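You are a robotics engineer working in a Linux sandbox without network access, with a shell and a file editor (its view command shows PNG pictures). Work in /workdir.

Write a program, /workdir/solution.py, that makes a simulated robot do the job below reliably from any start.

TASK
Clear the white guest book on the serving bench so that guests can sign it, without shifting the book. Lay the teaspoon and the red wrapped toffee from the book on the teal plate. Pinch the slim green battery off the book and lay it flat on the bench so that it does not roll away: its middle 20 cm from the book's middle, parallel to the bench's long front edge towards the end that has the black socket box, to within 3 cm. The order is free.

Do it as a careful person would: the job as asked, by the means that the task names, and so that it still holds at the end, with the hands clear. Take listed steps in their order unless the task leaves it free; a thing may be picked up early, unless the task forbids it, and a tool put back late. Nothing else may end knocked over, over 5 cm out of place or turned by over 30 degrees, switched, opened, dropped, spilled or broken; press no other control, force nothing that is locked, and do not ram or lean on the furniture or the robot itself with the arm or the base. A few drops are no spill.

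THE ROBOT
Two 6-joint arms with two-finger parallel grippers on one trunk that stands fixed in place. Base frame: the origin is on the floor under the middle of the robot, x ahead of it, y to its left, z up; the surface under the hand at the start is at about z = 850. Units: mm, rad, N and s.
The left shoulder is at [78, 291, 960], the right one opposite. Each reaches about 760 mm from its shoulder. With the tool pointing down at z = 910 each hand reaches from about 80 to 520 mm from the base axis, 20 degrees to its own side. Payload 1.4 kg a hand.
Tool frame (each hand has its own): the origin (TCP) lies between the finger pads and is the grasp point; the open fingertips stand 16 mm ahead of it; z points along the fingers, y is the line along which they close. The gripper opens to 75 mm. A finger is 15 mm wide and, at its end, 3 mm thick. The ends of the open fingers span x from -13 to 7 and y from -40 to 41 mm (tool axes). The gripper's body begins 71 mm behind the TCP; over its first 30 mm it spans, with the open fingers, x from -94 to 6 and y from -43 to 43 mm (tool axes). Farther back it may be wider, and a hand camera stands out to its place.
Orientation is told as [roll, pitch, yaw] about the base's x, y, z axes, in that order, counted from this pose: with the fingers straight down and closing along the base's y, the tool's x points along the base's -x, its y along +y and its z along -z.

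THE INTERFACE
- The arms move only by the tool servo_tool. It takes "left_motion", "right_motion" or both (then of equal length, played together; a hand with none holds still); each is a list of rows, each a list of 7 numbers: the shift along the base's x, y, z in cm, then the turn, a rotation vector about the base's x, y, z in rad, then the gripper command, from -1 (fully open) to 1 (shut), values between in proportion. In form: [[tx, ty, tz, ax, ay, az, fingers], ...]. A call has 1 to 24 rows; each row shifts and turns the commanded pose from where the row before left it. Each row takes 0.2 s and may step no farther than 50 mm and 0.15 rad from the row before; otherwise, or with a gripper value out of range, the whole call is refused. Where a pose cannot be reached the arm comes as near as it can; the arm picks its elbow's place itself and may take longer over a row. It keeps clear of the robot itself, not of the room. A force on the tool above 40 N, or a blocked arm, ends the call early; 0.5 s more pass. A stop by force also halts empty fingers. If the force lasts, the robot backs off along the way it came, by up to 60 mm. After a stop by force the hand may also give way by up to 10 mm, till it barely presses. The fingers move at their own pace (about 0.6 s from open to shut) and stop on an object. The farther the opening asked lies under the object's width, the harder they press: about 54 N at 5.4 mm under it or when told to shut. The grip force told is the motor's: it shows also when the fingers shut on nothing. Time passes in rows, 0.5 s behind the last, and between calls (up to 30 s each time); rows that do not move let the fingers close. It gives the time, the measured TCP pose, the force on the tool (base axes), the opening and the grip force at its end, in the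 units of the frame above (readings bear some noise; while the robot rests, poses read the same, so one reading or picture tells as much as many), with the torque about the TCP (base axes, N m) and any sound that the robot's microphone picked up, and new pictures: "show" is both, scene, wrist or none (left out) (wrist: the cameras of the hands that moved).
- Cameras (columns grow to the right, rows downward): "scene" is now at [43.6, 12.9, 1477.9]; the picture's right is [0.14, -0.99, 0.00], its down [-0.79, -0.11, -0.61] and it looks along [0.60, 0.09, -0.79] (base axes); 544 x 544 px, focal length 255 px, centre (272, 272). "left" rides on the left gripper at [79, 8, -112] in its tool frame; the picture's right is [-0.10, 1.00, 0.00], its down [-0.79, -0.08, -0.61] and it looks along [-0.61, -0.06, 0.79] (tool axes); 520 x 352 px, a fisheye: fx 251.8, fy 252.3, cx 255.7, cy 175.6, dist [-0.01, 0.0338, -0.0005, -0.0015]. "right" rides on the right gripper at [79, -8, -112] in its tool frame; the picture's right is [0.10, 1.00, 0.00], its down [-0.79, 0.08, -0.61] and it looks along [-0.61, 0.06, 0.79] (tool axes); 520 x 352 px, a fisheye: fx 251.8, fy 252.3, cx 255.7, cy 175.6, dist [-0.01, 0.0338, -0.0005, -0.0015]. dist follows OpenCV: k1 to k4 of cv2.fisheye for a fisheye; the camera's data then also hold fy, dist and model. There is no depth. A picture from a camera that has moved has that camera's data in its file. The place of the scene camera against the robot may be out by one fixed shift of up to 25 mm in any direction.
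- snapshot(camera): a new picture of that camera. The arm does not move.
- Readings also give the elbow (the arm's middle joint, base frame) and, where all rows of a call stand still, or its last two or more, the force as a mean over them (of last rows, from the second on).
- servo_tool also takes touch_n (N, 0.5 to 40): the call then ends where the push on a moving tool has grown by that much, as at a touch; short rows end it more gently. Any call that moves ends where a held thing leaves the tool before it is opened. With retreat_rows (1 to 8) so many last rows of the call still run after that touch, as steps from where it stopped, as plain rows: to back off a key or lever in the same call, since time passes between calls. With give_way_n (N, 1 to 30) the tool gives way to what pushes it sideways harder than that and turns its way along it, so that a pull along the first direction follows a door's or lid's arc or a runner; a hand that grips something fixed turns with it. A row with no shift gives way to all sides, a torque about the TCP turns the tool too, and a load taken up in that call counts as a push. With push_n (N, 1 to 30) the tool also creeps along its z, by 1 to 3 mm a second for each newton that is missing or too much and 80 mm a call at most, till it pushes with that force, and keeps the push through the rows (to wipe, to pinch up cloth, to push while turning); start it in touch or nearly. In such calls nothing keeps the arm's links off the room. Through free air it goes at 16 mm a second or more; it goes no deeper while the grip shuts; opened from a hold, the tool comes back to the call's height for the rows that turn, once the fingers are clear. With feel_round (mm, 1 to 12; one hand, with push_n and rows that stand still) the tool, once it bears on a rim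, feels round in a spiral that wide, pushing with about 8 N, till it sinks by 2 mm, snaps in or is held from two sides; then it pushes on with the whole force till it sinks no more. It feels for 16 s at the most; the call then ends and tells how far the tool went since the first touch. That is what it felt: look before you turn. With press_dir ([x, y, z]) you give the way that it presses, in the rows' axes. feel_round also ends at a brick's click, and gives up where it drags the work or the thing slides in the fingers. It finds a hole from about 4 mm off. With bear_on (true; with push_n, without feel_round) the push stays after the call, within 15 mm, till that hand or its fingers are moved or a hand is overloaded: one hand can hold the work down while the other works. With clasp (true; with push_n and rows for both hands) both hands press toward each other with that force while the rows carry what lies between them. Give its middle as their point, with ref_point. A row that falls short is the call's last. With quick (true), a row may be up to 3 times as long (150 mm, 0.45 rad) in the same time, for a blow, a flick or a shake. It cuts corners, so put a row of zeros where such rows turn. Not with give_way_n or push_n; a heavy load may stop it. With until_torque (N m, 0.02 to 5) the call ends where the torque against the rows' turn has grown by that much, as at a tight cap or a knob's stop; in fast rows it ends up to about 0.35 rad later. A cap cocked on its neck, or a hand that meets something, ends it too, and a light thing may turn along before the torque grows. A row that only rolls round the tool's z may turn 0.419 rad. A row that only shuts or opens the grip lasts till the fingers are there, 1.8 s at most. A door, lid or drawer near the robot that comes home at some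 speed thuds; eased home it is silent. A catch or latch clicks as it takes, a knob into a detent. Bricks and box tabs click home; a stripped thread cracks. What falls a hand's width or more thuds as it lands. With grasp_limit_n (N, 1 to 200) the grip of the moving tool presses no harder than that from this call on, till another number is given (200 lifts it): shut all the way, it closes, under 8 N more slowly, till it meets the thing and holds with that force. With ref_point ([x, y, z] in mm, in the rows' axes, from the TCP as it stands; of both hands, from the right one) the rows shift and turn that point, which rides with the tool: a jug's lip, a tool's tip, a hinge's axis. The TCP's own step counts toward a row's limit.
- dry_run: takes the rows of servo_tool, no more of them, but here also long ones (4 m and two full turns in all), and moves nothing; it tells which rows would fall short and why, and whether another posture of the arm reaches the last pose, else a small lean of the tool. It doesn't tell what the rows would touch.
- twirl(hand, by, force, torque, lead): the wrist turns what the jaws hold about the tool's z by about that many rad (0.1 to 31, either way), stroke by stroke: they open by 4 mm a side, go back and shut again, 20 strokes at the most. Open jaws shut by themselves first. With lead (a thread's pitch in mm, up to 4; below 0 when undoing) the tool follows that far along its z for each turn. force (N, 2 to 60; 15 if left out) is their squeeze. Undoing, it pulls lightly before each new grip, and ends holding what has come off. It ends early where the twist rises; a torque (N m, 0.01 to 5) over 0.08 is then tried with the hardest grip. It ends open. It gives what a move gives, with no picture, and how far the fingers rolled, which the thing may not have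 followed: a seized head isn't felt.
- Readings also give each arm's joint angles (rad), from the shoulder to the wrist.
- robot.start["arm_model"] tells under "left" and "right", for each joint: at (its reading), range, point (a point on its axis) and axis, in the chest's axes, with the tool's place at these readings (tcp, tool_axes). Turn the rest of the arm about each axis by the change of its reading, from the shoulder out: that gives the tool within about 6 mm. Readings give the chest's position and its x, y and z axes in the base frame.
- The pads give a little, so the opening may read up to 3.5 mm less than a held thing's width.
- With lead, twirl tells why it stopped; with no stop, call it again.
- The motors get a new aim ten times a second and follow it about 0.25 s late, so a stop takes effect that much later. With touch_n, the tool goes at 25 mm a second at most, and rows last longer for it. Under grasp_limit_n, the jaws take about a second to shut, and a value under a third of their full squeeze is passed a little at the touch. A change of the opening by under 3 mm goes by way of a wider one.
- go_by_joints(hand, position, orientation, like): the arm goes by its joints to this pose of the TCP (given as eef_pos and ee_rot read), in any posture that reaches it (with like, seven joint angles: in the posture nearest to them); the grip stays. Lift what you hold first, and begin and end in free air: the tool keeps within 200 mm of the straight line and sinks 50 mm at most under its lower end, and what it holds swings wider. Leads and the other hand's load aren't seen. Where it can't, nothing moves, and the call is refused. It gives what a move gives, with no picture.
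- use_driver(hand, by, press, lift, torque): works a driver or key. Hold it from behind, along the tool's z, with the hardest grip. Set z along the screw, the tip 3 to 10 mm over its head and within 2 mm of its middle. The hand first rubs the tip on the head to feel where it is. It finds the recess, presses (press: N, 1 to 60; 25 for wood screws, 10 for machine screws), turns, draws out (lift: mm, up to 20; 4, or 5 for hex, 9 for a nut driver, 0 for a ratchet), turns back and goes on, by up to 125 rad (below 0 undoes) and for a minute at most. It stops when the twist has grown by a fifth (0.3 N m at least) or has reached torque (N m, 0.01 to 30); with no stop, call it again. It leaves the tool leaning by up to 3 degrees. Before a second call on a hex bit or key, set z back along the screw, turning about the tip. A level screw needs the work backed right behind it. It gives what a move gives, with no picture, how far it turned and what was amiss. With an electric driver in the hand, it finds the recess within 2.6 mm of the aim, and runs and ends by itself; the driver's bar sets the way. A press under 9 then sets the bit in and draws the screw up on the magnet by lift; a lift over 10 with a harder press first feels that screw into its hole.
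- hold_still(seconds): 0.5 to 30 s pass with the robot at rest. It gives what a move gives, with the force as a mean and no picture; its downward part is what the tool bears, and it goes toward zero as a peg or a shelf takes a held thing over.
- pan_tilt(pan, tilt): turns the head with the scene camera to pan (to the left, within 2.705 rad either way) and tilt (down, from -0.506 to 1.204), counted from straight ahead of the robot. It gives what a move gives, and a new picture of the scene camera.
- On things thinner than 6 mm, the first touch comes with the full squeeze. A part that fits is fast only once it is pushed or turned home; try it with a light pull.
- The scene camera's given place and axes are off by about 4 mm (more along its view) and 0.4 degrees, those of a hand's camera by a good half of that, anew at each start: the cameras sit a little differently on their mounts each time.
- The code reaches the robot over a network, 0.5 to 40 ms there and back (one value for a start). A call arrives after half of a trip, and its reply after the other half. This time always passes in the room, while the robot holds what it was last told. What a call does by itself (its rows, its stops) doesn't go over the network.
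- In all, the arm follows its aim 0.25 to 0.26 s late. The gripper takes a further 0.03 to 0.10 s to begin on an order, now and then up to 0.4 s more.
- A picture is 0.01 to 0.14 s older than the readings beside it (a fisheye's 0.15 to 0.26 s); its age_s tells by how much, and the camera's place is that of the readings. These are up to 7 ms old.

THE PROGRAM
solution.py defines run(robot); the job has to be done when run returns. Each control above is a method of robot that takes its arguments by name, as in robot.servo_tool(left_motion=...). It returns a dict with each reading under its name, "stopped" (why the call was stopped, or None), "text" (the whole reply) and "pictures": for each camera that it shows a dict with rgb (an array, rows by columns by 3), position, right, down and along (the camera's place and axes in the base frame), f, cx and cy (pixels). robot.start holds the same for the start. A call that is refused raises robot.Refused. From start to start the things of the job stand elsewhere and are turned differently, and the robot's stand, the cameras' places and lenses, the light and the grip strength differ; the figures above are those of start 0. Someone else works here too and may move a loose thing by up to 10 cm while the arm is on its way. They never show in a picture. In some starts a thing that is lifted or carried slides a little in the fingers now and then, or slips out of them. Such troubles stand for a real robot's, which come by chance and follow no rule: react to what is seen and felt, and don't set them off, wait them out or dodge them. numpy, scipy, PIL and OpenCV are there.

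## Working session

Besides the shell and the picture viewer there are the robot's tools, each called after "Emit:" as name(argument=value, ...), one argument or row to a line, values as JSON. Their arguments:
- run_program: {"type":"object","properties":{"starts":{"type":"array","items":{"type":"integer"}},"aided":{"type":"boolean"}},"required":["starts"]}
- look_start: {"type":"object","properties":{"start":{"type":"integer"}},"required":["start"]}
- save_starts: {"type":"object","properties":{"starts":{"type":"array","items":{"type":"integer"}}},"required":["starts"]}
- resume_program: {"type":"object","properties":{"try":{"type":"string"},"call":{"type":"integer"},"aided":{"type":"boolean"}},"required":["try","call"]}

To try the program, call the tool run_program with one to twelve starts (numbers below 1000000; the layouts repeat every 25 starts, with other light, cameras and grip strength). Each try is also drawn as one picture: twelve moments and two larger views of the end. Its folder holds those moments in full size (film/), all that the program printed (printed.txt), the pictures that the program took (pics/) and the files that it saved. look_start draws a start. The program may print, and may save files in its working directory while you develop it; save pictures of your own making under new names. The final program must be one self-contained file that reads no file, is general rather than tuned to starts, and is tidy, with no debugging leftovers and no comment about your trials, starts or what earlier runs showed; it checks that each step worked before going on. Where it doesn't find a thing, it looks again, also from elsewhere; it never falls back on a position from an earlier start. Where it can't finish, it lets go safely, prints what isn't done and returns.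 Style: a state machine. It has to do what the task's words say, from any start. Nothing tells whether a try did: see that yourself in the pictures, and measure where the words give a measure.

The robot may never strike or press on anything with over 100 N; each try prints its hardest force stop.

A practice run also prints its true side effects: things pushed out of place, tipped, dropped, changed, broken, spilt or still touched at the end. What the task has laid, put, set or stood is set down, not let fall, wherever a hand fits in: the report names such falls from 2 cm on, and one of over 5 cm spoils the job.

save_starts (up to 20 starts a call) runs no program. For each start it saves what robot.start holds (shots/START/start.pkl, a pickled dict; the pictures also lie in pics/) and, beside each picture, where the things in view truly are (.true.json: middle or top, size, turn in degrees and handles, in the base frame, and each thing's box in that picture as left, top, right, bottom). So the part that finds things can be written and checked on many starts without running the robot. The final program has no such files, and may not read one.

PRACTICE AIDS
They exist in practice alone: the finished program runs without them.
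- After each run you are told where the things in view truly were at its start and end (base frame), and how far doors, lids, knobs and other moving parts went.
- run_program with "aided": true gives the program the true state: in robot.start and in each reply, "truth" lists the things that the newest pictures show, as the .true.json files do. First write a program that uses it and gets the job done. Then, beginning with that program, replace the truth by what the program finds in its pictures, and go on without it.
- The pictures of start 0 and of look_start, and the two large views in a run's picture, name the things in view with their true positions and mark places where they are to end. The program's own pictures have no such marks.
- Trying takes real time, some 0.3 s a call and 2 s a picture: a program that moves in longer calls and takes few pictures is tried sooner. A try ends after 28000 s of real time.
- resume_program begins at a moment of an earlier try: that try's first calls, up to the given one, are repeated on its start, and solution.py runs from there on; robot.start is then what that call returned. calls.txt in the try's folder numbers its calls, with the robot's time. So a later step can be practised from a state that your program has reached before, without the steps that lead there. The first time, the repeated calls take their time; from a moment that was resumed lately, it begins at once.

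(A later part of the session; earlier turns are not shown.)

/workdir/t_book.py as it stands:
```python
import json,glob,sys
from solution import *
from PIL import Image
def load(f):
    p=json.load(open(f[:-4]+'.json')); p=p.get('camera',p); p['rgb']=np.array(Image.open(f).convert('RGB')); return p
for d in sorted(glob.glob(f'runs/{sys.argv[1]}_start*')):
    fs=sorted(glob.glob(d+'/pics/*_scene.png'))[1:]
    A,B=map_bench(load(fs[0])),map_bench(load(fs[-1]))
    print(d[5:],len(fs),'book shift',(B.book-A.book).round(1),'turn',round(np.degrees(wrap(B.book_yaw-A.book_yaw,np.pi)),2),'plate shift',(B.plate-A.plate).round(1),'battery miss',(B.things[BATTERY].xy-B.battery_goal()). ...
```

Emit:
run_program(
  starts=[300,301,302,303,304,305,306,307,308,309,310,311],
)

```text
start 300: the program ran to its end; ended at 218 s after 135 calls; force stops 0; side effects: none; picture: runs/049_start300/film.png
truly, at the start (base frame, mm): teaspoon middle [518.0, 143.0, 868.0], turned 0.0 degrees; side plate middle [518.0, 309.0, 860.0], turned 172.0 degrees; wrapped toffee middle [518.0, 88.0, 867.0], turned 0.0 degrees; aa battery middle [518.0, 13.0, 868.0], turned 0.0 degrees; serving bench left end top [510.0, 50.0, 850.0], turned 0.0 degrees; tea bag middle [675.0, -390.0, 853.0]; tea bag middle [665.0, -465.0, 853.0]; guest book middle [518.0, 73.0, 855.0], turned 0.0 degrees; top serving bench drawer middle [657.0, -250.0, 660.0], slid to 0.0 (shut 0.0, open 638.0); mug middle [730.0, -540.0, 897.0], turned -110.0 degrees; kitchen scale tare button middle [674.0, 340.0, 869.0], slid to -0.0 (shut 0.0, open 2.0); milk jug middle [830.0, -380.0, 900.0], turned -100.0 degrees
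truly, at the end (base frame, mm): teaspoon middle [524.0, 310.0, 863.0], turned 0.0 degrees; side plate middle [518.0, 309.0, 860.0], turned 172.0 degrees; wrapped toffee middle [518.0, 263.0, 862.0], turned 0.0 degrees; aa battery middle [524.0, -131.0, 857.0], turned 0.0 degrees; serving bench left end top [510.0, 50.0, 850.0], turned 0.0 degrees; tea bag middle [665.0, -465.0, 853.0]; tea bag middle [675.0, -390.0, 853.0]; kitchen scale tare button middle [674.0, 340.0, 869.0], slid to -0.0 (shut 0.0, open 2.0)
truly, parts that move: top serving bench drawer slides from 0 (shut) to 638 (open) mm: 0 at the start, 0 to 0 on the way, 0 at the end; kitchen scale tare button slides from 0 (shut) to 2 (open) mm: -0 at the start, -0 to -0 on the way, -0 at the end; white lantern door turns from 0 (shut) to 120 (open) degrees: 0 at the start, 0 to 0 on the way, 0 at the end; white lantern carry ring turns from 0 (shut) to 95 (open) degrees: 0 at the start, 0 to 0 on the way, 0 at the end; left serving bench door turns from 0 (shut) to 108 (open) degrees: 0 at the start, 0 to 0 on the way, 0 at the end
Done: the book is clear and all things are in place.

start 301: the program ran to its end; ended at 219 s after 136 calls; force stops 0; side effects: none; picture: runs/049_start301/film.png
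truly, at the start (base frame, mm): teaspoon middle [557.0, 4.0, 868.0], turned 0.0 degrees; side plate middle [540.0, 178.0, 860.0], turned -102.0 degrees; wrapped toffee middle [557.0, -51.0, 867.0], turned 0.0 degrees; aa battery middle [557.0, -126.0, 868.0], turned 0.0 degrees; serving bench left end top [560.0, -50.0, 850.0], turned 0.0 degrees; guest book middle [557.0, -66.0, 855.0], turned 0.0 degrees
truly, at the end (base frame, mm): teaspoon middle [555.0, 177.0, 864.0], turned 1.0 degrees; side plate middle [540.0, 178.0, 860.0], turned -102.0 degrees; wrapped toffee middle [545.0, 132.0, 862.0], turned 0.0 degrees; aa battery middle [561.0, -267.0, 857.0], turned 0.0 degrees; serving bench left end top [560.0, -50.0, 850.0], turned 0.0 degrees
truly, parts that move: top serving bench drawer slides from 0 (shut) to 638 (open) mm: 0 at the start, 0 to 0 on the way, 0 at the end; white lantern door turns from 0 (shut) to 120 (open) degrees: 0 at the start, 0 to 0 on the way, 0 at the end; kitchen scale tare button slides from 0 (shut) to 2 (open) mm: -0 at the start, -0 to -0 on the way, -0 at the end; white lantern carry ring turns from 0 (shut) to 95 (open) degrees: 0 at the start, 0 to 0 on the way, 0 at the end; left serving bench door turns from 0 (shut) to 108 (open) degrees: 0 at the start, 0 to 0 on the way, 0 at the end
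Done: the book is clear and all things are in place.

start 302: the program ran to its end; ended at 224 s after 138 calls; force stops 0; side effects: none; picture: runs/049_start302/film.png
truly, at the start (base frame, mm): teaspoon middle [532.0, 49.0, 868.0], turned 0.0 degrees; side plate middle [471.0, 235.0, 860.0], turned 165.0 degrees; wrapped toffee middle [532.0, -6.0, 867.0], turned 0.0 degrees; aa battery middle [532.0, -81.0, 868.0], turned 0.0 degrees; serving bench left end top [510.0, 0.0, 850.0], turned 0.0 degrees; kitchen scale tare button middle [674.0, 290.0, 869.0], slid to -0.0 (shut 0.0, open 2.0); guest book middle [532.0, -21.0, 855.0], turned 0.0 degrees; tea bag middle [675.0, -440.0, 853.0]; top serving bench drawer middle [657.0, -300.0, 660.0], slid to 0.0 (shut 0.0, open 638.0); tea bag middle [665.0, -515.0, 853.0]; kitchen scale middle [760.0, 345.0, 859.0], turned -90.0 degrees; white lantern door middle [802.0, 170.0, 942.0], turned to 0.0 degrees (shut 0.0, open 120.0); mug middle [730.0, -590.0, 897.0], turned -110.0 degrees; left serving bench door middle [391.0, 193.0, 450.0], turned to 0.0 degrees (shut 0.0, open 108.0)
truly, at the end (base frame, mm): teaspoon middle [482.0, 236.0, 864.0], turned 0.0 degrees; side plate middle [471.0, 235.0, 860.0], turned 165.0 degrees; wrapped toffee middle [473.0, 189.0, 862.0], turned 1.0 degrees; aa battery middle [539.0, -222.0, 857.0], turned -1.0 degrees; serving bench left end top [510.0, 0.0, 850.0], turned 0.0 degrees; tea bag middle [665.0, -515.0, 853.0]; tea bag middle [675.0, -440.0, 853.0]; kitchen scale tare button middle [674.0, 290.0, 869.0], slid to -0.0 (shut 0.0, open 2.0)
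truly, parts that move: kitchen scale tare button slides from 0 (shut) to 2 (open) mm: -0 at the start, -0 to -0 on the way, -0 at the end; top serving bench drawer slides from 0 (shut) to 638 (open) mm: 0 at the start, 0 to 0 on the way, 0 at the end; white lantern door turns from 0 (shut) to 120 (open) degrees: 0 at the start, 0 to 0 on the way, 0 at the end; left serving bench door turns from 0 (shut) to 108 (open) degrees: 0 at the start, 0 to 0 on the way, 0 at the end; white lantern carry ring turns from 0 (shut) to 95 (open) degrees: 0 at the start, 0 to 0 on the way, 0 at the end
Done: the book is clear and all things are in place.

start 303: the program ran to its end; ended at 215 s after 135 calls; force stops 0; side effects: none; picture: runs/049_start303/film.png
truly, at the start (base frame, mm): teaspoon middle [525.0, 132.0, 868.0], turned 0.0 degrees; side plate middle [466.0, 300.0, 860.0], turned 89.0 degrees; wrapped toffee middle [525.0, 77.0, 867.0], turned 0.0 degrees; aa battery middle [525.0, 2.0, 868.0], turned 0.0 degrees; serving bench left end top [510.0, 50.0, 850.0], turned 0.0 degrees; tea bag middle [675.0, -390.0, 853.0]; tea bag middle [665.0, -465.0, 853.0]; guest book middle [525.0, 62.0, 855.0], turned 0.0 degrees; top serving bench drawer middle [657.0, -250.0, 660.0], slid to 0.0 (shut 0.0, open 638.0); mug middle [730.0, -540.0, 897.0], turned -110.0 degrees; milk jug middle [830.0, -380.0, 900.0], turned -100.0 degrees
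truly, at the end (base frame, mm): teaspoon middle [475.0, 301.0, 863.0], turned 0.0 degrees; side plate middle [466.0, 300.0, 860.0], turned 89.0 degrees; wrapped toffee middle [470.0, 255.0, 862.0], turned 0.0 degrees; aa battery middle [531.0, -140.0, 857.0], turned 0.0 degrees; serving bench left end top [510.0, 50.0, 850.0], turned 0.0 degrees; tea bag middle [665.0, -465.0, 853.0]; tea bag middle [675.0, -390.0, 853.0]; kitchen scale tare button middle [674.0, 340.0, 869.0], slid to -0.0 (shut 0.0, open 2.0)
truly, parts that move: top serving bench drawer slides from 0 (shut) to 638 (open) mm: 0 at the start, 0 to 0 on the way, 0 at the end; kitchen scale tare button slides from 0 (shut) to 2 (open) mm: -0 at the start, -0 to -0 on the way, -0 at the end; white lantern door turns from 0 (shut) to 120 (open) degrees: 0 at the start, 0 to 0 on the way, 0 at the end; white lantern carry ring turns from 0 (shut) to 95 (open) degrees: 0 at the start, 0 to 0 on the way, 0 at the end; left serving bench door turns from 0 (shut) to 108 (open) degrees: 0 at the start, 0 to 0 on the way, 0 at the end
Done: the book is clear and all things are in place.

start 304: the program ran to its end; ended at 221 s after 139 calls; force stops 0; side effects: none; picture: runs/049_start304/film.png
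truly, at the start (base frame, mm): teaspoon middle [541.0, -8.0, 868.0], turned 0.0 degrees; side plate middle [488.0, 197.0, 860.0], turned 145.0 degrees; wrapped toffee middle [541.0, -63.0, 867.0], turned 0.0 degrees; aa battery middle [541.0, -138.0, 868.0], turned 0.0 degrees; serving bench left end top [510.0, -50.0, 850.0], turned 0.0 degrees; guest book middle [541.0, -78.0, 855.0], turned 0.0 degrees
truly, at the end (base frame, mm): teaspoon middle [501.0, 198.0, 864.0], turned 0.0 degrees; side plate middle [488.0, 197.0, 860.0], turned 145.0 degrees; wrapped toffee middle [494.0, 151.0, 862.0], turned 0.0 degrees; aa battery middle [545.0, -273.0, 857.0], turned 1.0 degrees; serving bench left end top [510.0, -50.0, 850.0], turned 0.0 degrees; tea bag middle [675.0, -490.0, 853.0]; tea bag middle [665.0, -565.0, 853.0]
truly, parts that move: top serving bench drawer slides from 0 (shut) to 638 (open) mm: 0 at the start, 0 to 0 on the way, 0 at the end; white lantern door turns from 0 (shut) to 120 (open) degrees: 0 at the start, 0 to 0 on the way, 0 at the end; kitchen scale tare button slides from 0 (shut) to 2 (open) mm: -0 at the start, -0 to -0 on the way, -0 at the end; white lantern carry ring turns from 0 (shut) to 95 (open) degrees: 0 at the start, 0 to 0 on the way, 0 at the end; left serving bench door turns from 0 (shut) to 108 (open) degrees: 0 at the start, 0 to 0 on the way, 0 at the end
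Done: the book is clear and all things are in place.

start 305: the program ran to its end; ended at 225 s after 133 calls; force stops 0; side effects: none; picture: runs/049_start305/film.png
truly, at the start (base frame, mm): teaspoon middle [589.0, 25.0, 868.0], turned 0.0 degrees; side plate middle [540.0, 186.0, 860.0], turned 94.0 degrees; wrapped toffee middle [589.0, -30.0, 867.0], turned 0.0 degrees; aa battery middle [589.0, -105.0, 868.0], turned 0.0 degrees; serving bench left end top [560.0, -50.0, 850.0], turned 0.0 degrees; guest book middle [589.0, -45.0, 855.0], turned 0.0 degrees; kitchen scale tare button middle [724.0, 240.0, 869.0], slid to -0.0 (shut 0.0, open 2.0); tea bag middle [725.0, -490.0, 853.0]; top serving bench drawer middle [707.0, -350.0, 660.0], slid to 0.0 (shut 0.0, open 638.0); tea bag middle [715.0, -565.0, 853.0]; kitchen scale middle [810.0, 295.0, 859.0], turned -90.0 degrees
truly, at the end (base frame, mm): teaspoon middle [559.0, 183.0, 865.0], turned -2.0 degrees; side plate middle [540.0, 186.0, 860.0], turned 94.0 degrees; wrapped toffee middle [542.0, 142.0, 862.0], turned -1.0 degrees; aa battery middle [593.0, -248.0, 857.0], turned -2.0 degrees; serving bench left end top [560.0, -50.0, 850.0], turned 0.0 degrees
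truly, parts that move: kitchen scale tare button slides from 0 (shut) to 2 (open) mm: -0 at the start, -0 to -0 on the way, -0 at the end; top serving bench drawer slides from 0 (shut) to 638 (open) mm: 0 at the start, 0 to 0 on the way, 0 at the end; white lantern door turns from 0 (shut) to 120 (open) degrees: 0 at the start, 0 to 0 on the way, 0 at the end; white lantern carry ring turns from 0 (shut) to 95 (open) degrees: 0 at the start, 0 to 0 on the way, 0 at the end; left serving bench door turns from 0 (shut) to 108 (open) degrees: 0 at the start, 0 to 0 on the way, 0 at the end
Done: the book is clear and all things are in place.

start 306: the program ran to its end; ended at 316 s after 192 calls; force stops 0; side effects: none; picture: runs/049_start306/film.png
truly, at the start (base frame, mm): teaspoon middle [579.0, 129.0, 868.0], turned 0.0 degrees; side plate middle [531.0, 302.0, 860.0], turned -74.0 degrees; wrapped toffee middle [579.0, 74.0, 867.0], turned 0.0 degrees; aa battery middle [579.0, -1.0, 868.0], turned 0.0 degrees; serving bench left end top [560.0, 50.0, 850.0], turned 0.0 degrees; tea bag middle [725.0, -390.0, 853.0]; tea bag middle [715.0, -465.0, 853.0]; guest book middle [579.0, 59.0, 855.0], turned 0.0 degrees; top serving bench drawer middle [707.0, -250.0, 660.0], slid to 0.0 (shut 0.0, open 638.0); mug middle [780.0, -540.0, 897.0], turned -110.0 degrees
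truly, at the end (base frame, mm): teaspoon middle [539.0, 301.0, 863.0], turned -1.0 degrees; side plate middle [531.0, 301.0, 860.0], turned -74.0 degrees; wrapped toffee middle [532.0, 255.0, 862.0], turned 0.0 degrees; aa battery middle [595.0, -142.0, 857.0], turned 178.0 degrees; serving bench left end top [560.0, 50.0, 850.0], turned 0.0 degrees; tea bag middle [715.0, -465.0, 853.0]
truly, parts that move: top serving bench drawer slides from 0 (shut) to 638 (open) mm: 0 at the start, 0 to 0 on the way, 0 at the end; white lantern door turns from 0 (shut) to 120 (open) degrees: 0 at the start, 0 to 0 on the way, 0 at the end; kitchen scale tare button slides from 0 (shut) to 2 (open) mm: -0 at the start, -0 to -0 on the way, -0 at the end; white lantern carry ring turns from 0 (shut) to 95 (open) degrees: 0 at the start, 0 to 0 on the way, 0 at the end; left serving bench door turns from 0 (shut) to 108 (open) degrees: 0 at the start, 0 to 0 on the way, 0 at the end
Done: the book is clear and all things are in place.

start 307: the program ran to its end; ended at 203 s after 120 calls; force stops 0; side effects: none; picture: runs/049_start307/film.png
truly, at the start (base frame, mm): teaspoon middle [534.0, 60.0, 868.0], turned 0.0 degrees; side plate middle [475.0, 250.0, 860.0], turned -84.0 degrees; wrapped toffee middle [534.0, 5.0, 867.0], turned 0.0 degrees; aa battery middle [534.0, -70.0, 868.0], turned 0.0 degrees; serving bench left end top [510.0, 0.0, 850.0], turned 0.0 degrees; tea bag middle [675.0, -440.0, 853.0]; guest book middle [534.0, -10.0, 855.0], turned 0.0 degrees; tea bag middle [665.0, -515.0, 853.0]; top serving bench drawer middle [657.0, -300.0, 660.0], slid to 0.0 (shut 0.0, open 638.0); mug middle [730.0, -590.0, 897.0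], turned -110.0 degrees
truly, at the end (base frame, mm): teaspoon middle [484.0, 249.0, 863.0], turned 0.0 degrees; side plate middle [475.0, 249.0, 860.0], turned -84.0 degrees; wrapped toffee middle [478.0, 204.0, 862.0], turned 1.0 degrees; aa battery middle [537.0, -207.0, 857.0], turned 1.0 degrees; serving bench left end top [510.0, 0.0, 850.0], turned 0.0 degrees; tea bag middle [665.0, -515.0, 853.0]; tea bag middle [675.0, -440.0, 853.0]
truly, parts that move: top serving bench drawer slides from 0 (shut) to 638 (open) mm: 0 at the start, 0 to 0 on the way, 0 at the end; kitchen scale tare button slides from 0 (shut) to 2 (open) mm: -0 at the start, -0 to -0 on the way, -0 at the end; white lantern door turns from 0 (shut) to 120 (open) degrees: 0 at the start, 0 to 0 on the way, 0 at the end; white lantern carry ring turns from 0 (shut) to 95 (open) degrees: 0 at the start, 0 to 0 on the way, 0 at the end; left serving bench door turns from 0 (shut) to 108 (open) degrees: 0 at the start, 0 to 0 on the way, 0 at the end
Done: the book is clear and all things are in place.

start 308: the program ran to its end; ended at 204 s after 123 calls; force stops 0; side effects: none; picture: runs/049_start308/film.png
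truly, at the start (base frame, mm): teaspoon middle [482.0, 21.0, 868.0], turned 0.0 degrees; side plate middle [469.0, 201.0, 860.0], turned -93.0 degrees; aa battery middle [482.0, -109.0, 868.0], turned 0.0 degrees; serving bench left end top [460.0, -50.0, 850.0], turned 0.0 degrees; guest book middle [482.0, -49.0, 855.0], turned 0.0 degrees
truly, at the end (base frame, mm): teaspoon middle [478.0, 200.0, 864.0], turned -1.0 degrees; side plate middle [469.0, 200.0, 860.0], turned -92.0 degrees; wrapped toffee middle [470.0, 156.0, 862.0], turned -1.0 degrees; aa battery middle [485.0, -254.0, 857.0], turned 0.0 degrees; serving bench left end top [460.0, -50.0, 850.0], turned 0.0 degrees; tea bag middle [625.0, -490.0, 853.0]; tea bag middle [615.0, -565.0, 853.0]; mug middle [680.0, -640.0, 897.0], turned -110.0 degrees
truly, parts that move: white lantern door turns from 0 (shut) to 120 (open) degrees: 0 at the start, 0 to 0 on the way, 0 at the end; top serving bench drawer slides from 0 (shut) to 638 (open) mm: 0 at the start, 0 to 0 on the way, 0 at the end; white lantern carry ring turns from 0 (shut) to 95 (open) degrees: 0 at the start, 0 to 0 on the way, 0 at the end; kitchen scale tare button slides from 0 (shut) to 2 (open) mm: -0 at the start, -0 to -0 on the way, -0 at the end; left serving bench door turns from 0 (shut) to 108 (open) degrees: 0 at the start, 0 to 0 on the way, 0 at the end
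Done: the book is clear and all things are in place.

start 309: the program ran to its end; ended at 216 s after 131 calls; force stops 0; side effects: none; picture: runs/049_start309/film.png
truly, at the start (base frame, mm): teaspoon middle [556.0, 15.0, 868.0], turned 0.0 degrees; side plate middle [520.0, 189.0, 860.0], turned -17.0 degrees; wrapped toffee middle [556.0, -40.0, 867.0], turned 0.0 degrees; aa battery middle [556.0, -115.0, 868.0], turned 0.0 degrees; serving bench left end top [560.0, -50.0, 850.0], turned 0.0 degrees; guest book middle [556.0, -55.0, 855.0], turned 0.0 degrees
truly, at the end (base frame, mm): teaspoon middle [529.0, 190.0, 863.0], turned 0.0 degrees; side plate middle [520.0, 189.0, 860.0], turned -17.0 degrees; wrapped toffee middle [524.0, 143.0, 862.0], turned -1.0 degrees; aa battery middle [560.0, -256.0, 857.0], turned 0.0 degrees; serving bench left end top [560.0, -50.0, 850.0], turned 0.0 degrees
truly, parts that move: top serving bench drawer slides from 0 (shut) to 638 (open) mm: 0 at the start, 0 to 0 on the way, 0 at the end; white lantern door turns from 0 (shut) to 120 (open) degrees: 0 at the start, 0 to 0 on the way, 0 at the end; kitchen scale tare button slides from 0 (shut) to 2 (open) mm: -0 at the start, -0 to -0 on the way, -0 at the end; white lantern carry ring turns from 0 (shut) to 95 (open) degrees: 0 at the start, 0 to 0 on the way, 0 at the end; left serving bench door turns from 0 (shut) to 108 (open) degrees: 0 at the start, 0 to 0 on the way, 0 at the end
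Done: the book is clear and all things are in place.

start 310: the program ran to its end; ended at 208 s after 127 calls; force stops 0; side effects: none; picture: runs/049_start310/film.png
truly, at the start (base frame, mm): teaspoon middle [478.0, 98.0, 868.0], turned 0.0 degrees; side plate middle [437.0, 279.0, 860.0], turned 7.0 degrees; wrapped toffee middle [478.0, 43.0, 867.0], turned 0.0 degrees; aa battery middle [478.0, -32.0, 868.0], turned 0.0 degrees; serving bench left end top [460.0, 50.0, 850.0], turned 0.0 degrees; tea bag middle [625.0, -390.0, 853.0]; top serving bench drawer middle [607.0, -250.0, 660.0], slid to 0.0 (shut 0.0, open 638.0); guest book middle [478.0, 28.0, 855.0], turned 0.0 degrees; mug middle [680.0, -540.0, 897.0], turned -110.0 degrees; milk jug middle [780.0, -380.0, 900.0], turned -100.0 degrees; sugar bowl middle [800.0, -230.0, 878.0], turned 0.0 degrees; mug middle [660.0, -670.0, 897.0], turned -60.0 degrees
truly, at the end (base frame, mm): teaspoon middle [445.0, 277.0, 863.0], turned -3.0 degrees; side plate middle [437.0, 279.0, 860.0], turned 7.0 degrees; wrapped toffee middle [438.0, 232.0, 862.0], turned -1.0 degrees; aa battery middle [484.0, -174.0, 857.0], turned -1.0 degrees; serving bench left end top [460.0, 50.0, 850.0], turned 0.0 degrees; tea bag middle [615.0, -465.0, 853.0]; tea bag middle [625.0, -390.0, 853.0]; mug middle [680.0, -540.0, 897.0], turned -110.0 degrees; mug middle [660.0, -670.0, 897.0], turned -60.0 degrees; kitchen scale middle [710.0, 395.0, 859.0], turned -90.0 degrees
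truly, parts that move: top serving bench drawer slides from 0 (shut) to 638 (open) mm: 0 at the start, 0 to 0 on the way, 0 at the end; kitchen scale tare button slides from 0 (shut) to 2 (open) mm: -0 at the start, -0 to -0 on the way, -0 at the end; white lantern door turns from 0 (shut) to 120 (open) degrees: 0 at the start, 0 to 0 on the way, 0 at the end; white lantern carry ring turns from 0 (shut) to 95 (open) degrees: 0 at the start, 0 to 0 on the way, 0 at the end; left serving bench door turns from 0 (shut) to 108 (open) degrees: 0 at the start, 0 to 0 on the way, 0 at the end
Done: the book is clear and all things are in place.

start 311: the program ran to its end; ended at 274 s after 165 calls; force stops 0; side effects: none; picture: runs/049_start311/film.png
truly, at the start (base frame, mm): teaspoon middle [536.0, 80.0, 868.0], turned 0.0 degrees; side plate middle [477.0, 250.0, 860.0], turned 11.0 degrees; wrapped toffee middle [536.0, 25.0, 867.0], turned 0.0 degrees; aa battery middle [536.0, -50.0, 868.0], turned 0.0 degrees; serving bench left end top [510.0, 0.0, 850.0], turned 0.0 degrees; guest book middle [536.0, 10.0, 855.0], turned 0.0 degrees
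truly, at the end (base frame, mm): teaspoon middle [485.0, 253.0, 863.0], turned -9.0 degrees; side plate middle [477.0, 250.0, 860.0], turned 11.0 degrees; wrapped toffee middle [478.0, 298.0, 862.0], turned 0.0 degrees; aa battery middle [542.0, -193.0, 857.0], turned 0.0 degrees; serving bench left end top [510.0, 0.0, 850.0], turned 0.0 degrees; tea bag middle [665.0, -515.0, 853.0]; tea bag middle [675.0, -440.0, 853.0]; kitchen scale tare button middle [674.0, 290.0, 869.0], slid to -0.0 (shut 0.0, open 2.0)
truly, parts that move: top serving bench drawer slides from 0 (shut) to 638 (open) mm: 0 at the start, 0 to 0 on the way, 0 at the end; white lantern door turns from 0 (shut) to 120 (open) degrees: 0 at the start, 0 to 0 on the way, 0 at the end; white lantern carry ring turns from 0 (shut) to 95 (open) degrees: 0 at the start, 0 to 0 on the way, 0 at the end; kitchen scale tare button slides from 0 (shut) to 2 (open) mm: -0 at the start, -0 to -0 on the way, -0 at the end; left serving bench door turns from 0 (shut) to 108 (open) degrees: 0 at the start, 0 to 0 on the way, 0 at the end
carry: stopped in row 13 (left hand): the held thing left the tool; the commanded pose is now the measured one
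Done: the book is clear and all things are in place.
```

```bash
cd /workdir && cmp solution.py solution_v49.py && echo same && wc -l solution.py && python3 t_book.py 049; ls runs | grep 049; cat runs/049_start311/printed.txt; echo ------; cat runs/049_start306/printed.txt
```

```text
same
1473 solution.py
049_start300 4 book shift [ 0.1 -0.2] turn 0.03 plate shift [ 0.2 -0.2] battery miss [ 1. -2.]
049_start301 4 book shift [0.1 0.3] turn 0.01 plate shift [0.3 0.4] battery miss [ 0. -1.]
049_start302 4 book shift [-0.2 -0.4] turn 0.06 plate shift [-0.3 -0.5] battery miss [ 2. -0.]
049_start303 4 book shift [0.5 0.2] turn 0.05 plate shift [0.6 0.3] battery miss [ 1. -2.]
049_start304 4 book shift [0.3 0.1] turn 0.01 plate shift [ 0.3 -0. ] battery miss [1. 5.]
049_start305 4 book shift [-0.2  0.2] turn 0.03 plate shift [0.  0.2] battery miss [-1. -3.]
049_start306 6 book shift [ 0.  -0.3] turn -0.04 plate shift [-0. -1.] battery miss [ 4. -1.]
049_start307 4 book shift [ 0.1 -0.2] turn 0.19 plate shift [ 0.  -0.6] battery miss [0. 3.]
049_start308 4 book shift [0.2 0.3] turn 0.02 plate shift [ 0.6 -0.4] battery miss [-2. -3.]
049_start309 4 book shift [-0.2 -0.2] turn -0.03 plate shift [-0.1 -0.1] battery miss [ 2. -1.]
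049_start310 4 book shift [ 0.1 -0.4] turn 0.04 plate shift [ 0.1 -0.5] battery miss [ 1. -1.]
049_start311 5 book shift [-0.   0.1] turn 0.03 plate shift [0.1 0.1] battery miss [ 0. -2.]
049_start300
049_start301
049_start302
049_start303
049_start304
049_start305
049_start306
049_start307
049_start308
049_start309
049_start310
049_start311
carry: stopped in row 13 (left hand): the held thing left the tool; the commanded pose is now the measured one
Done: the book is clear and all things are in place.
------
Done: the book is clear and all things are in place.
```

View /workdir/runs/049_start311/film.png

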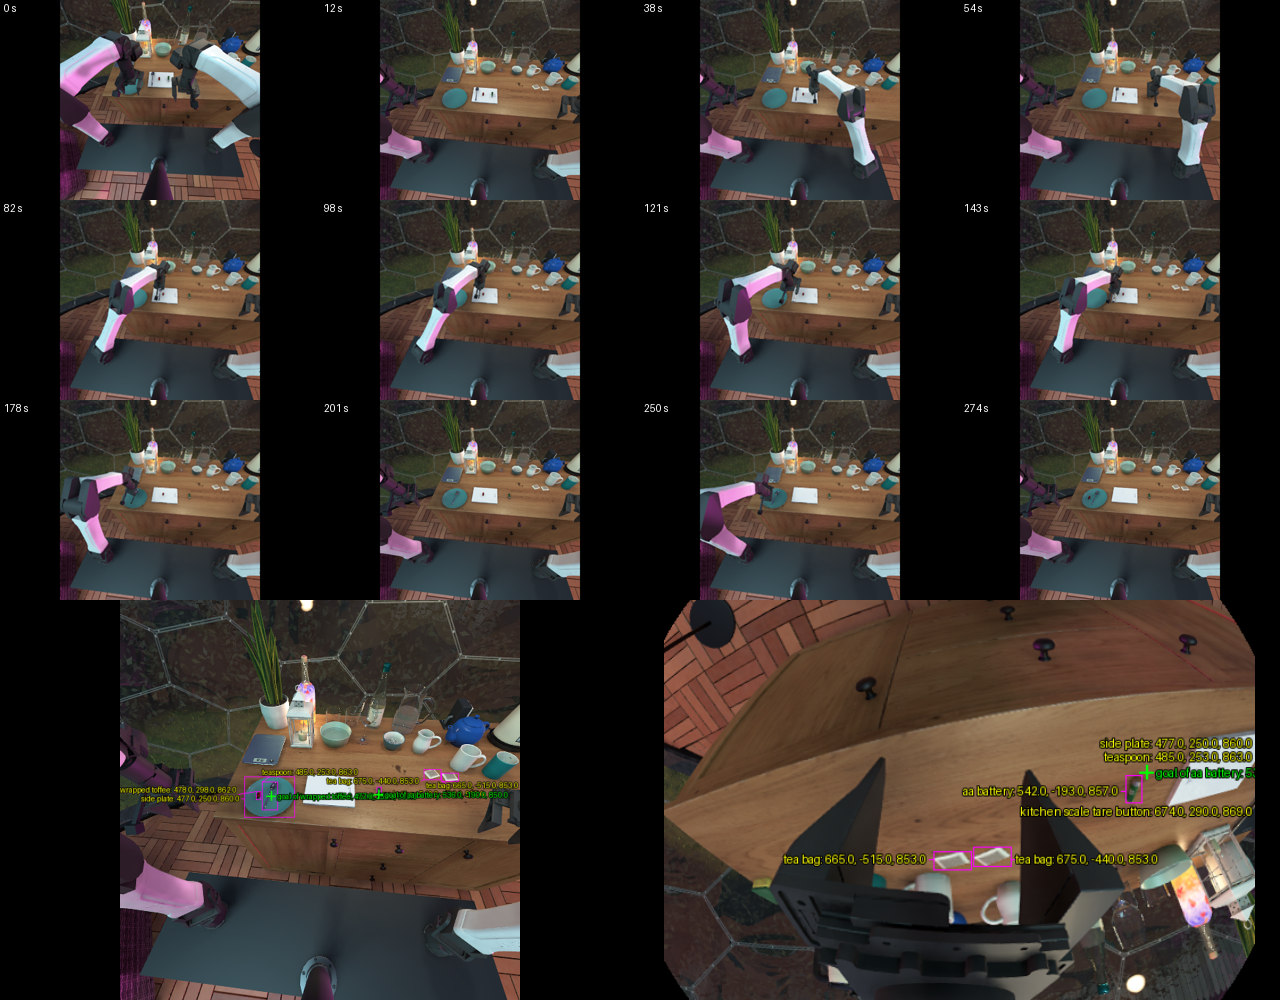

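View /workdir/runs/049_start306/film.png

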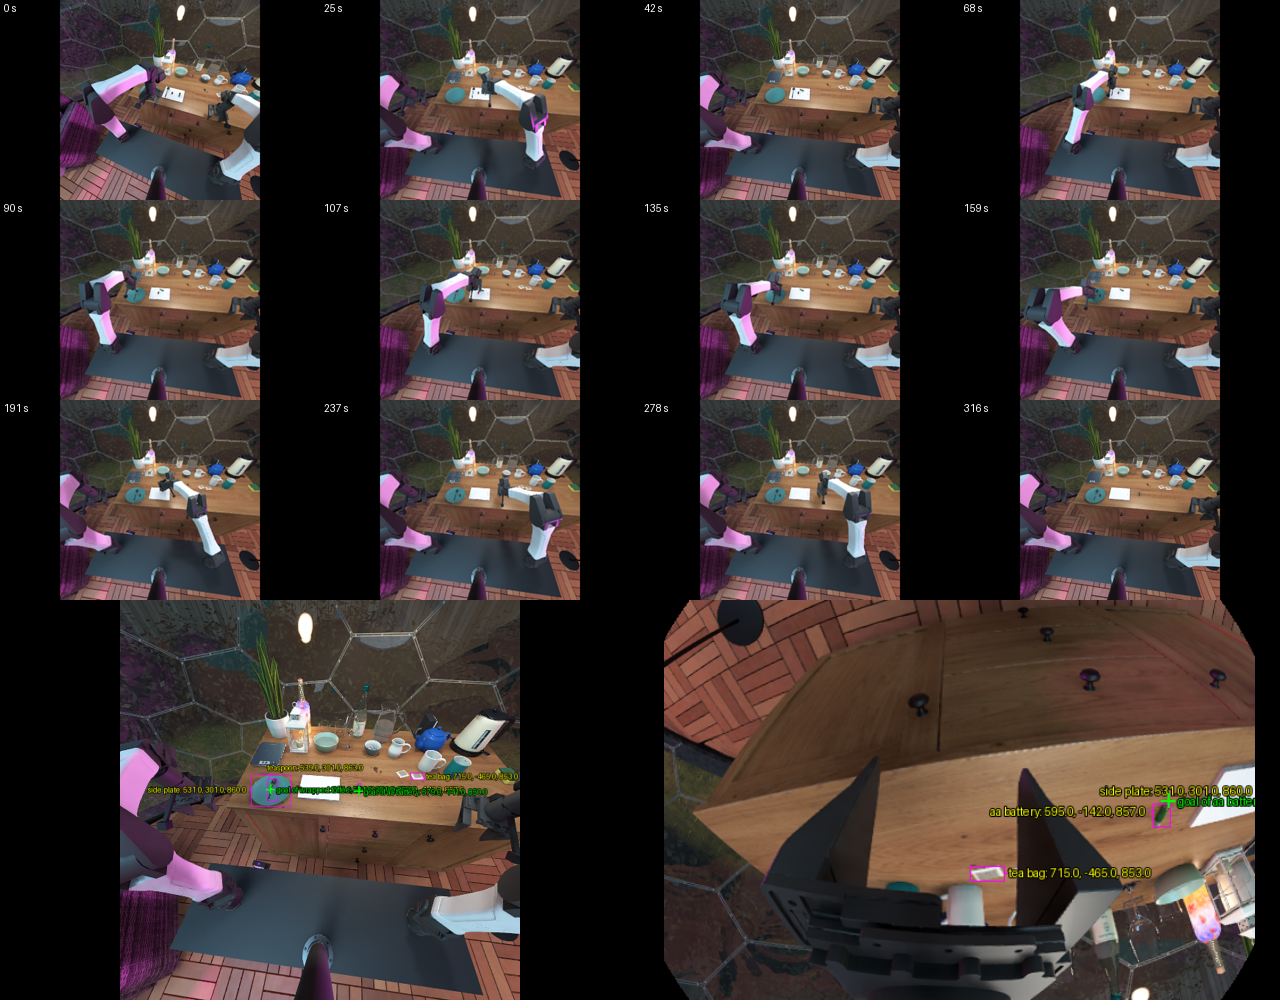

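```bash
cd /workdir && ls runs/049_start311 runs/049_start311/pics | head -80; cut -c1-170 runs/049_start311/calls.txt | head -120
```

```text
runs/049_start311:
calls.txt
film
film.png
pics
printed.txt
solution.py

runs/049_start311/pics:
000_left.json
000_left.png
000_right.json
000_right.png
000_scene.json
000_scene.png
005_scene.json
005_scene.png
009_right.json
009_right.png
012_right.json
012_right.png
017_right.json
017_right.png
023_right.json
023_right.png
045_scene.json
045_scene.png
049_left.json
049_left.png
052_left.json
052_left.png
054_left.json
054_left.png
065_left.json
065_left.png
076_scene.json
076_scene.png
080_left.json
080_left.png
083_left.json
083_left.png
088_left.json
088_left.png
091_left.json
091_left.png
093_left.json
093_left.png
095_left.json
095_left.png
098_left.json
098_left.png
100_left.json
100_left.png
102_left.json
102_left.png
105_left.json
105_left.png
107_left.json
107_left.png
109_left.json
109_left.png
112_left.json
112_left.png
114_left.json
114_left.png
116_left.json
116_left.png
121_left.json
121_left.png
143_scene.json
143_scene.png
146_left.json
146_left.png
149_left.json
149_left.png
153_left.json
153_left.png
154_left.json
154_left.png
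159_left.json
1 5.4 s servo_tool
2 10.8 s servo_tool
3 11.9 s pan_tilt
4 20.5 s servo_tool
5 23.8 s servo_tool
6 24.5 s servo_tool
7 26.6 s servo_tool
8 27.4 s servo_tool
9 29.2 s servo_tool
10 29.9 s servo_tool
11 30.6 s servo_tool
12 31.3 s servo_tool
13 32.1 s servo_tool
14 36.1 s servo_tool
15 37.8 s servo_tool
16 41.6 s servo_tool
17 42.3 s servo_tool
18 44.0 s servo_tool
19 44.8 s servo_tool
20 45.5 s servo_tool
21 46.2 s servo_tool
22 46.9 s servo_tool
23 47.6 s servo_tool
24 48.4 s servo_tool
25 49.1 s servo_tool
26 49.8 s servo_tool
27 50.5 s servo_tool
28 51.3 s servo_tool
29 53.2 s servo_tool
30 54.3 s servo_tool
31 56.3 s servo_tool
32 58.6 s servo_tool
33 62.0 s servo_tool
34 67.0 s servo_tool
35 68.0 s pan_tilt
36 74.5 s servo_tool
37 78.0 s servo_tool
38 78.8 s servo_tool
39 81.7 s servo_tool
40 82.4 s servo_tool
41 85.0 s servo_tool
42 85.8 s servo_tool
43 87.3 s servo_tool
44 88.0 s servo_tool
45 88.8 s servo_tool
46 89.5 s servo_tool
47 90.3 s servo_tool
48 91.0 s servo_tool
49 91.8 s servo_tool
50 92.5 s servo_tool
51 93.2 s servo_tool
52 96.1 s servo_tool
53 98.4 s servo_tool
54 101.6 s servo_tool
55 102.7 s servo_tool
56 104.5 s servo_tool
57 107.8 s servo_tool
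58 113.0 s servo_tool
59 114.0 s pan_tilt
60 120.8 s servo_tool
61 124.1 s servo_tool
62 124.8 s servo_tool
63 127.7 s servo_tool
64 128.4 s servo_tool
65 129.8 s servo_tool
66 130.6 s servo_tool
67 131.3 s servo_tool
68 132.0 s servo_tool
69 132.8 s servo_tool
70 134.7 s servo_tool
71 135.4 s servo_tool
72 137.4 s servo_tool
73 138.2 s servo_tool
74 140.1 s servo_tool
75 140.8 s servo_tool
76 142.9 s servo_tool
77 143.6 s servo_tool
78 145.6 s servo_tool
79 146.3 s servo_tool
80 148.3 s servo_tool
81 149.0 s servo_tool
82 150.9 s servo_tool
83 151.7 s servo_tool
84 153.7 s servo_tool
85 154.4 s servo_tool
86 156.4 s servo_tool
87 157.1 s servo_tool
88 159.0 s servo_tool
89 159.7 s servo_tool
90 161.7 s servo_tool
91 162.4 s servo_tool
92 164.4 s servo_tool
93 165.1 s servo_tool
94 168.8 s servo_tool
95 170.8 s servo_tool
96 175.0 s servo_tool
97 175.7 s servo_tool
98 177.8 s servo_tool
99 178.6 s servo_tool
100 179.3 s servo_tool
101 180.0 s servo_tool
102 180.7 s servo_tool
103 181.4 s servo_tool
104 182.2 s servo_tool
105 182.9 s servo_tool
106 183.6 s servo_tool
107 184.4 s servo_tool
108 185.1 s servo_tool
109 185.8 s servo_tool
110 187.7 s servo_tool
111 188.8 s servo_tool
112 190.8 s servo_tool
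113 192.8 s servo_tool
114 195.9 s servo_tool
115 200.3 s servo_tool
116 201.3 s pan_tilt
117 208.2 s servo_tool
118 211.8 s servo_tool
119 212.5 s servo_tool
120 215.0 s servo_tool
```

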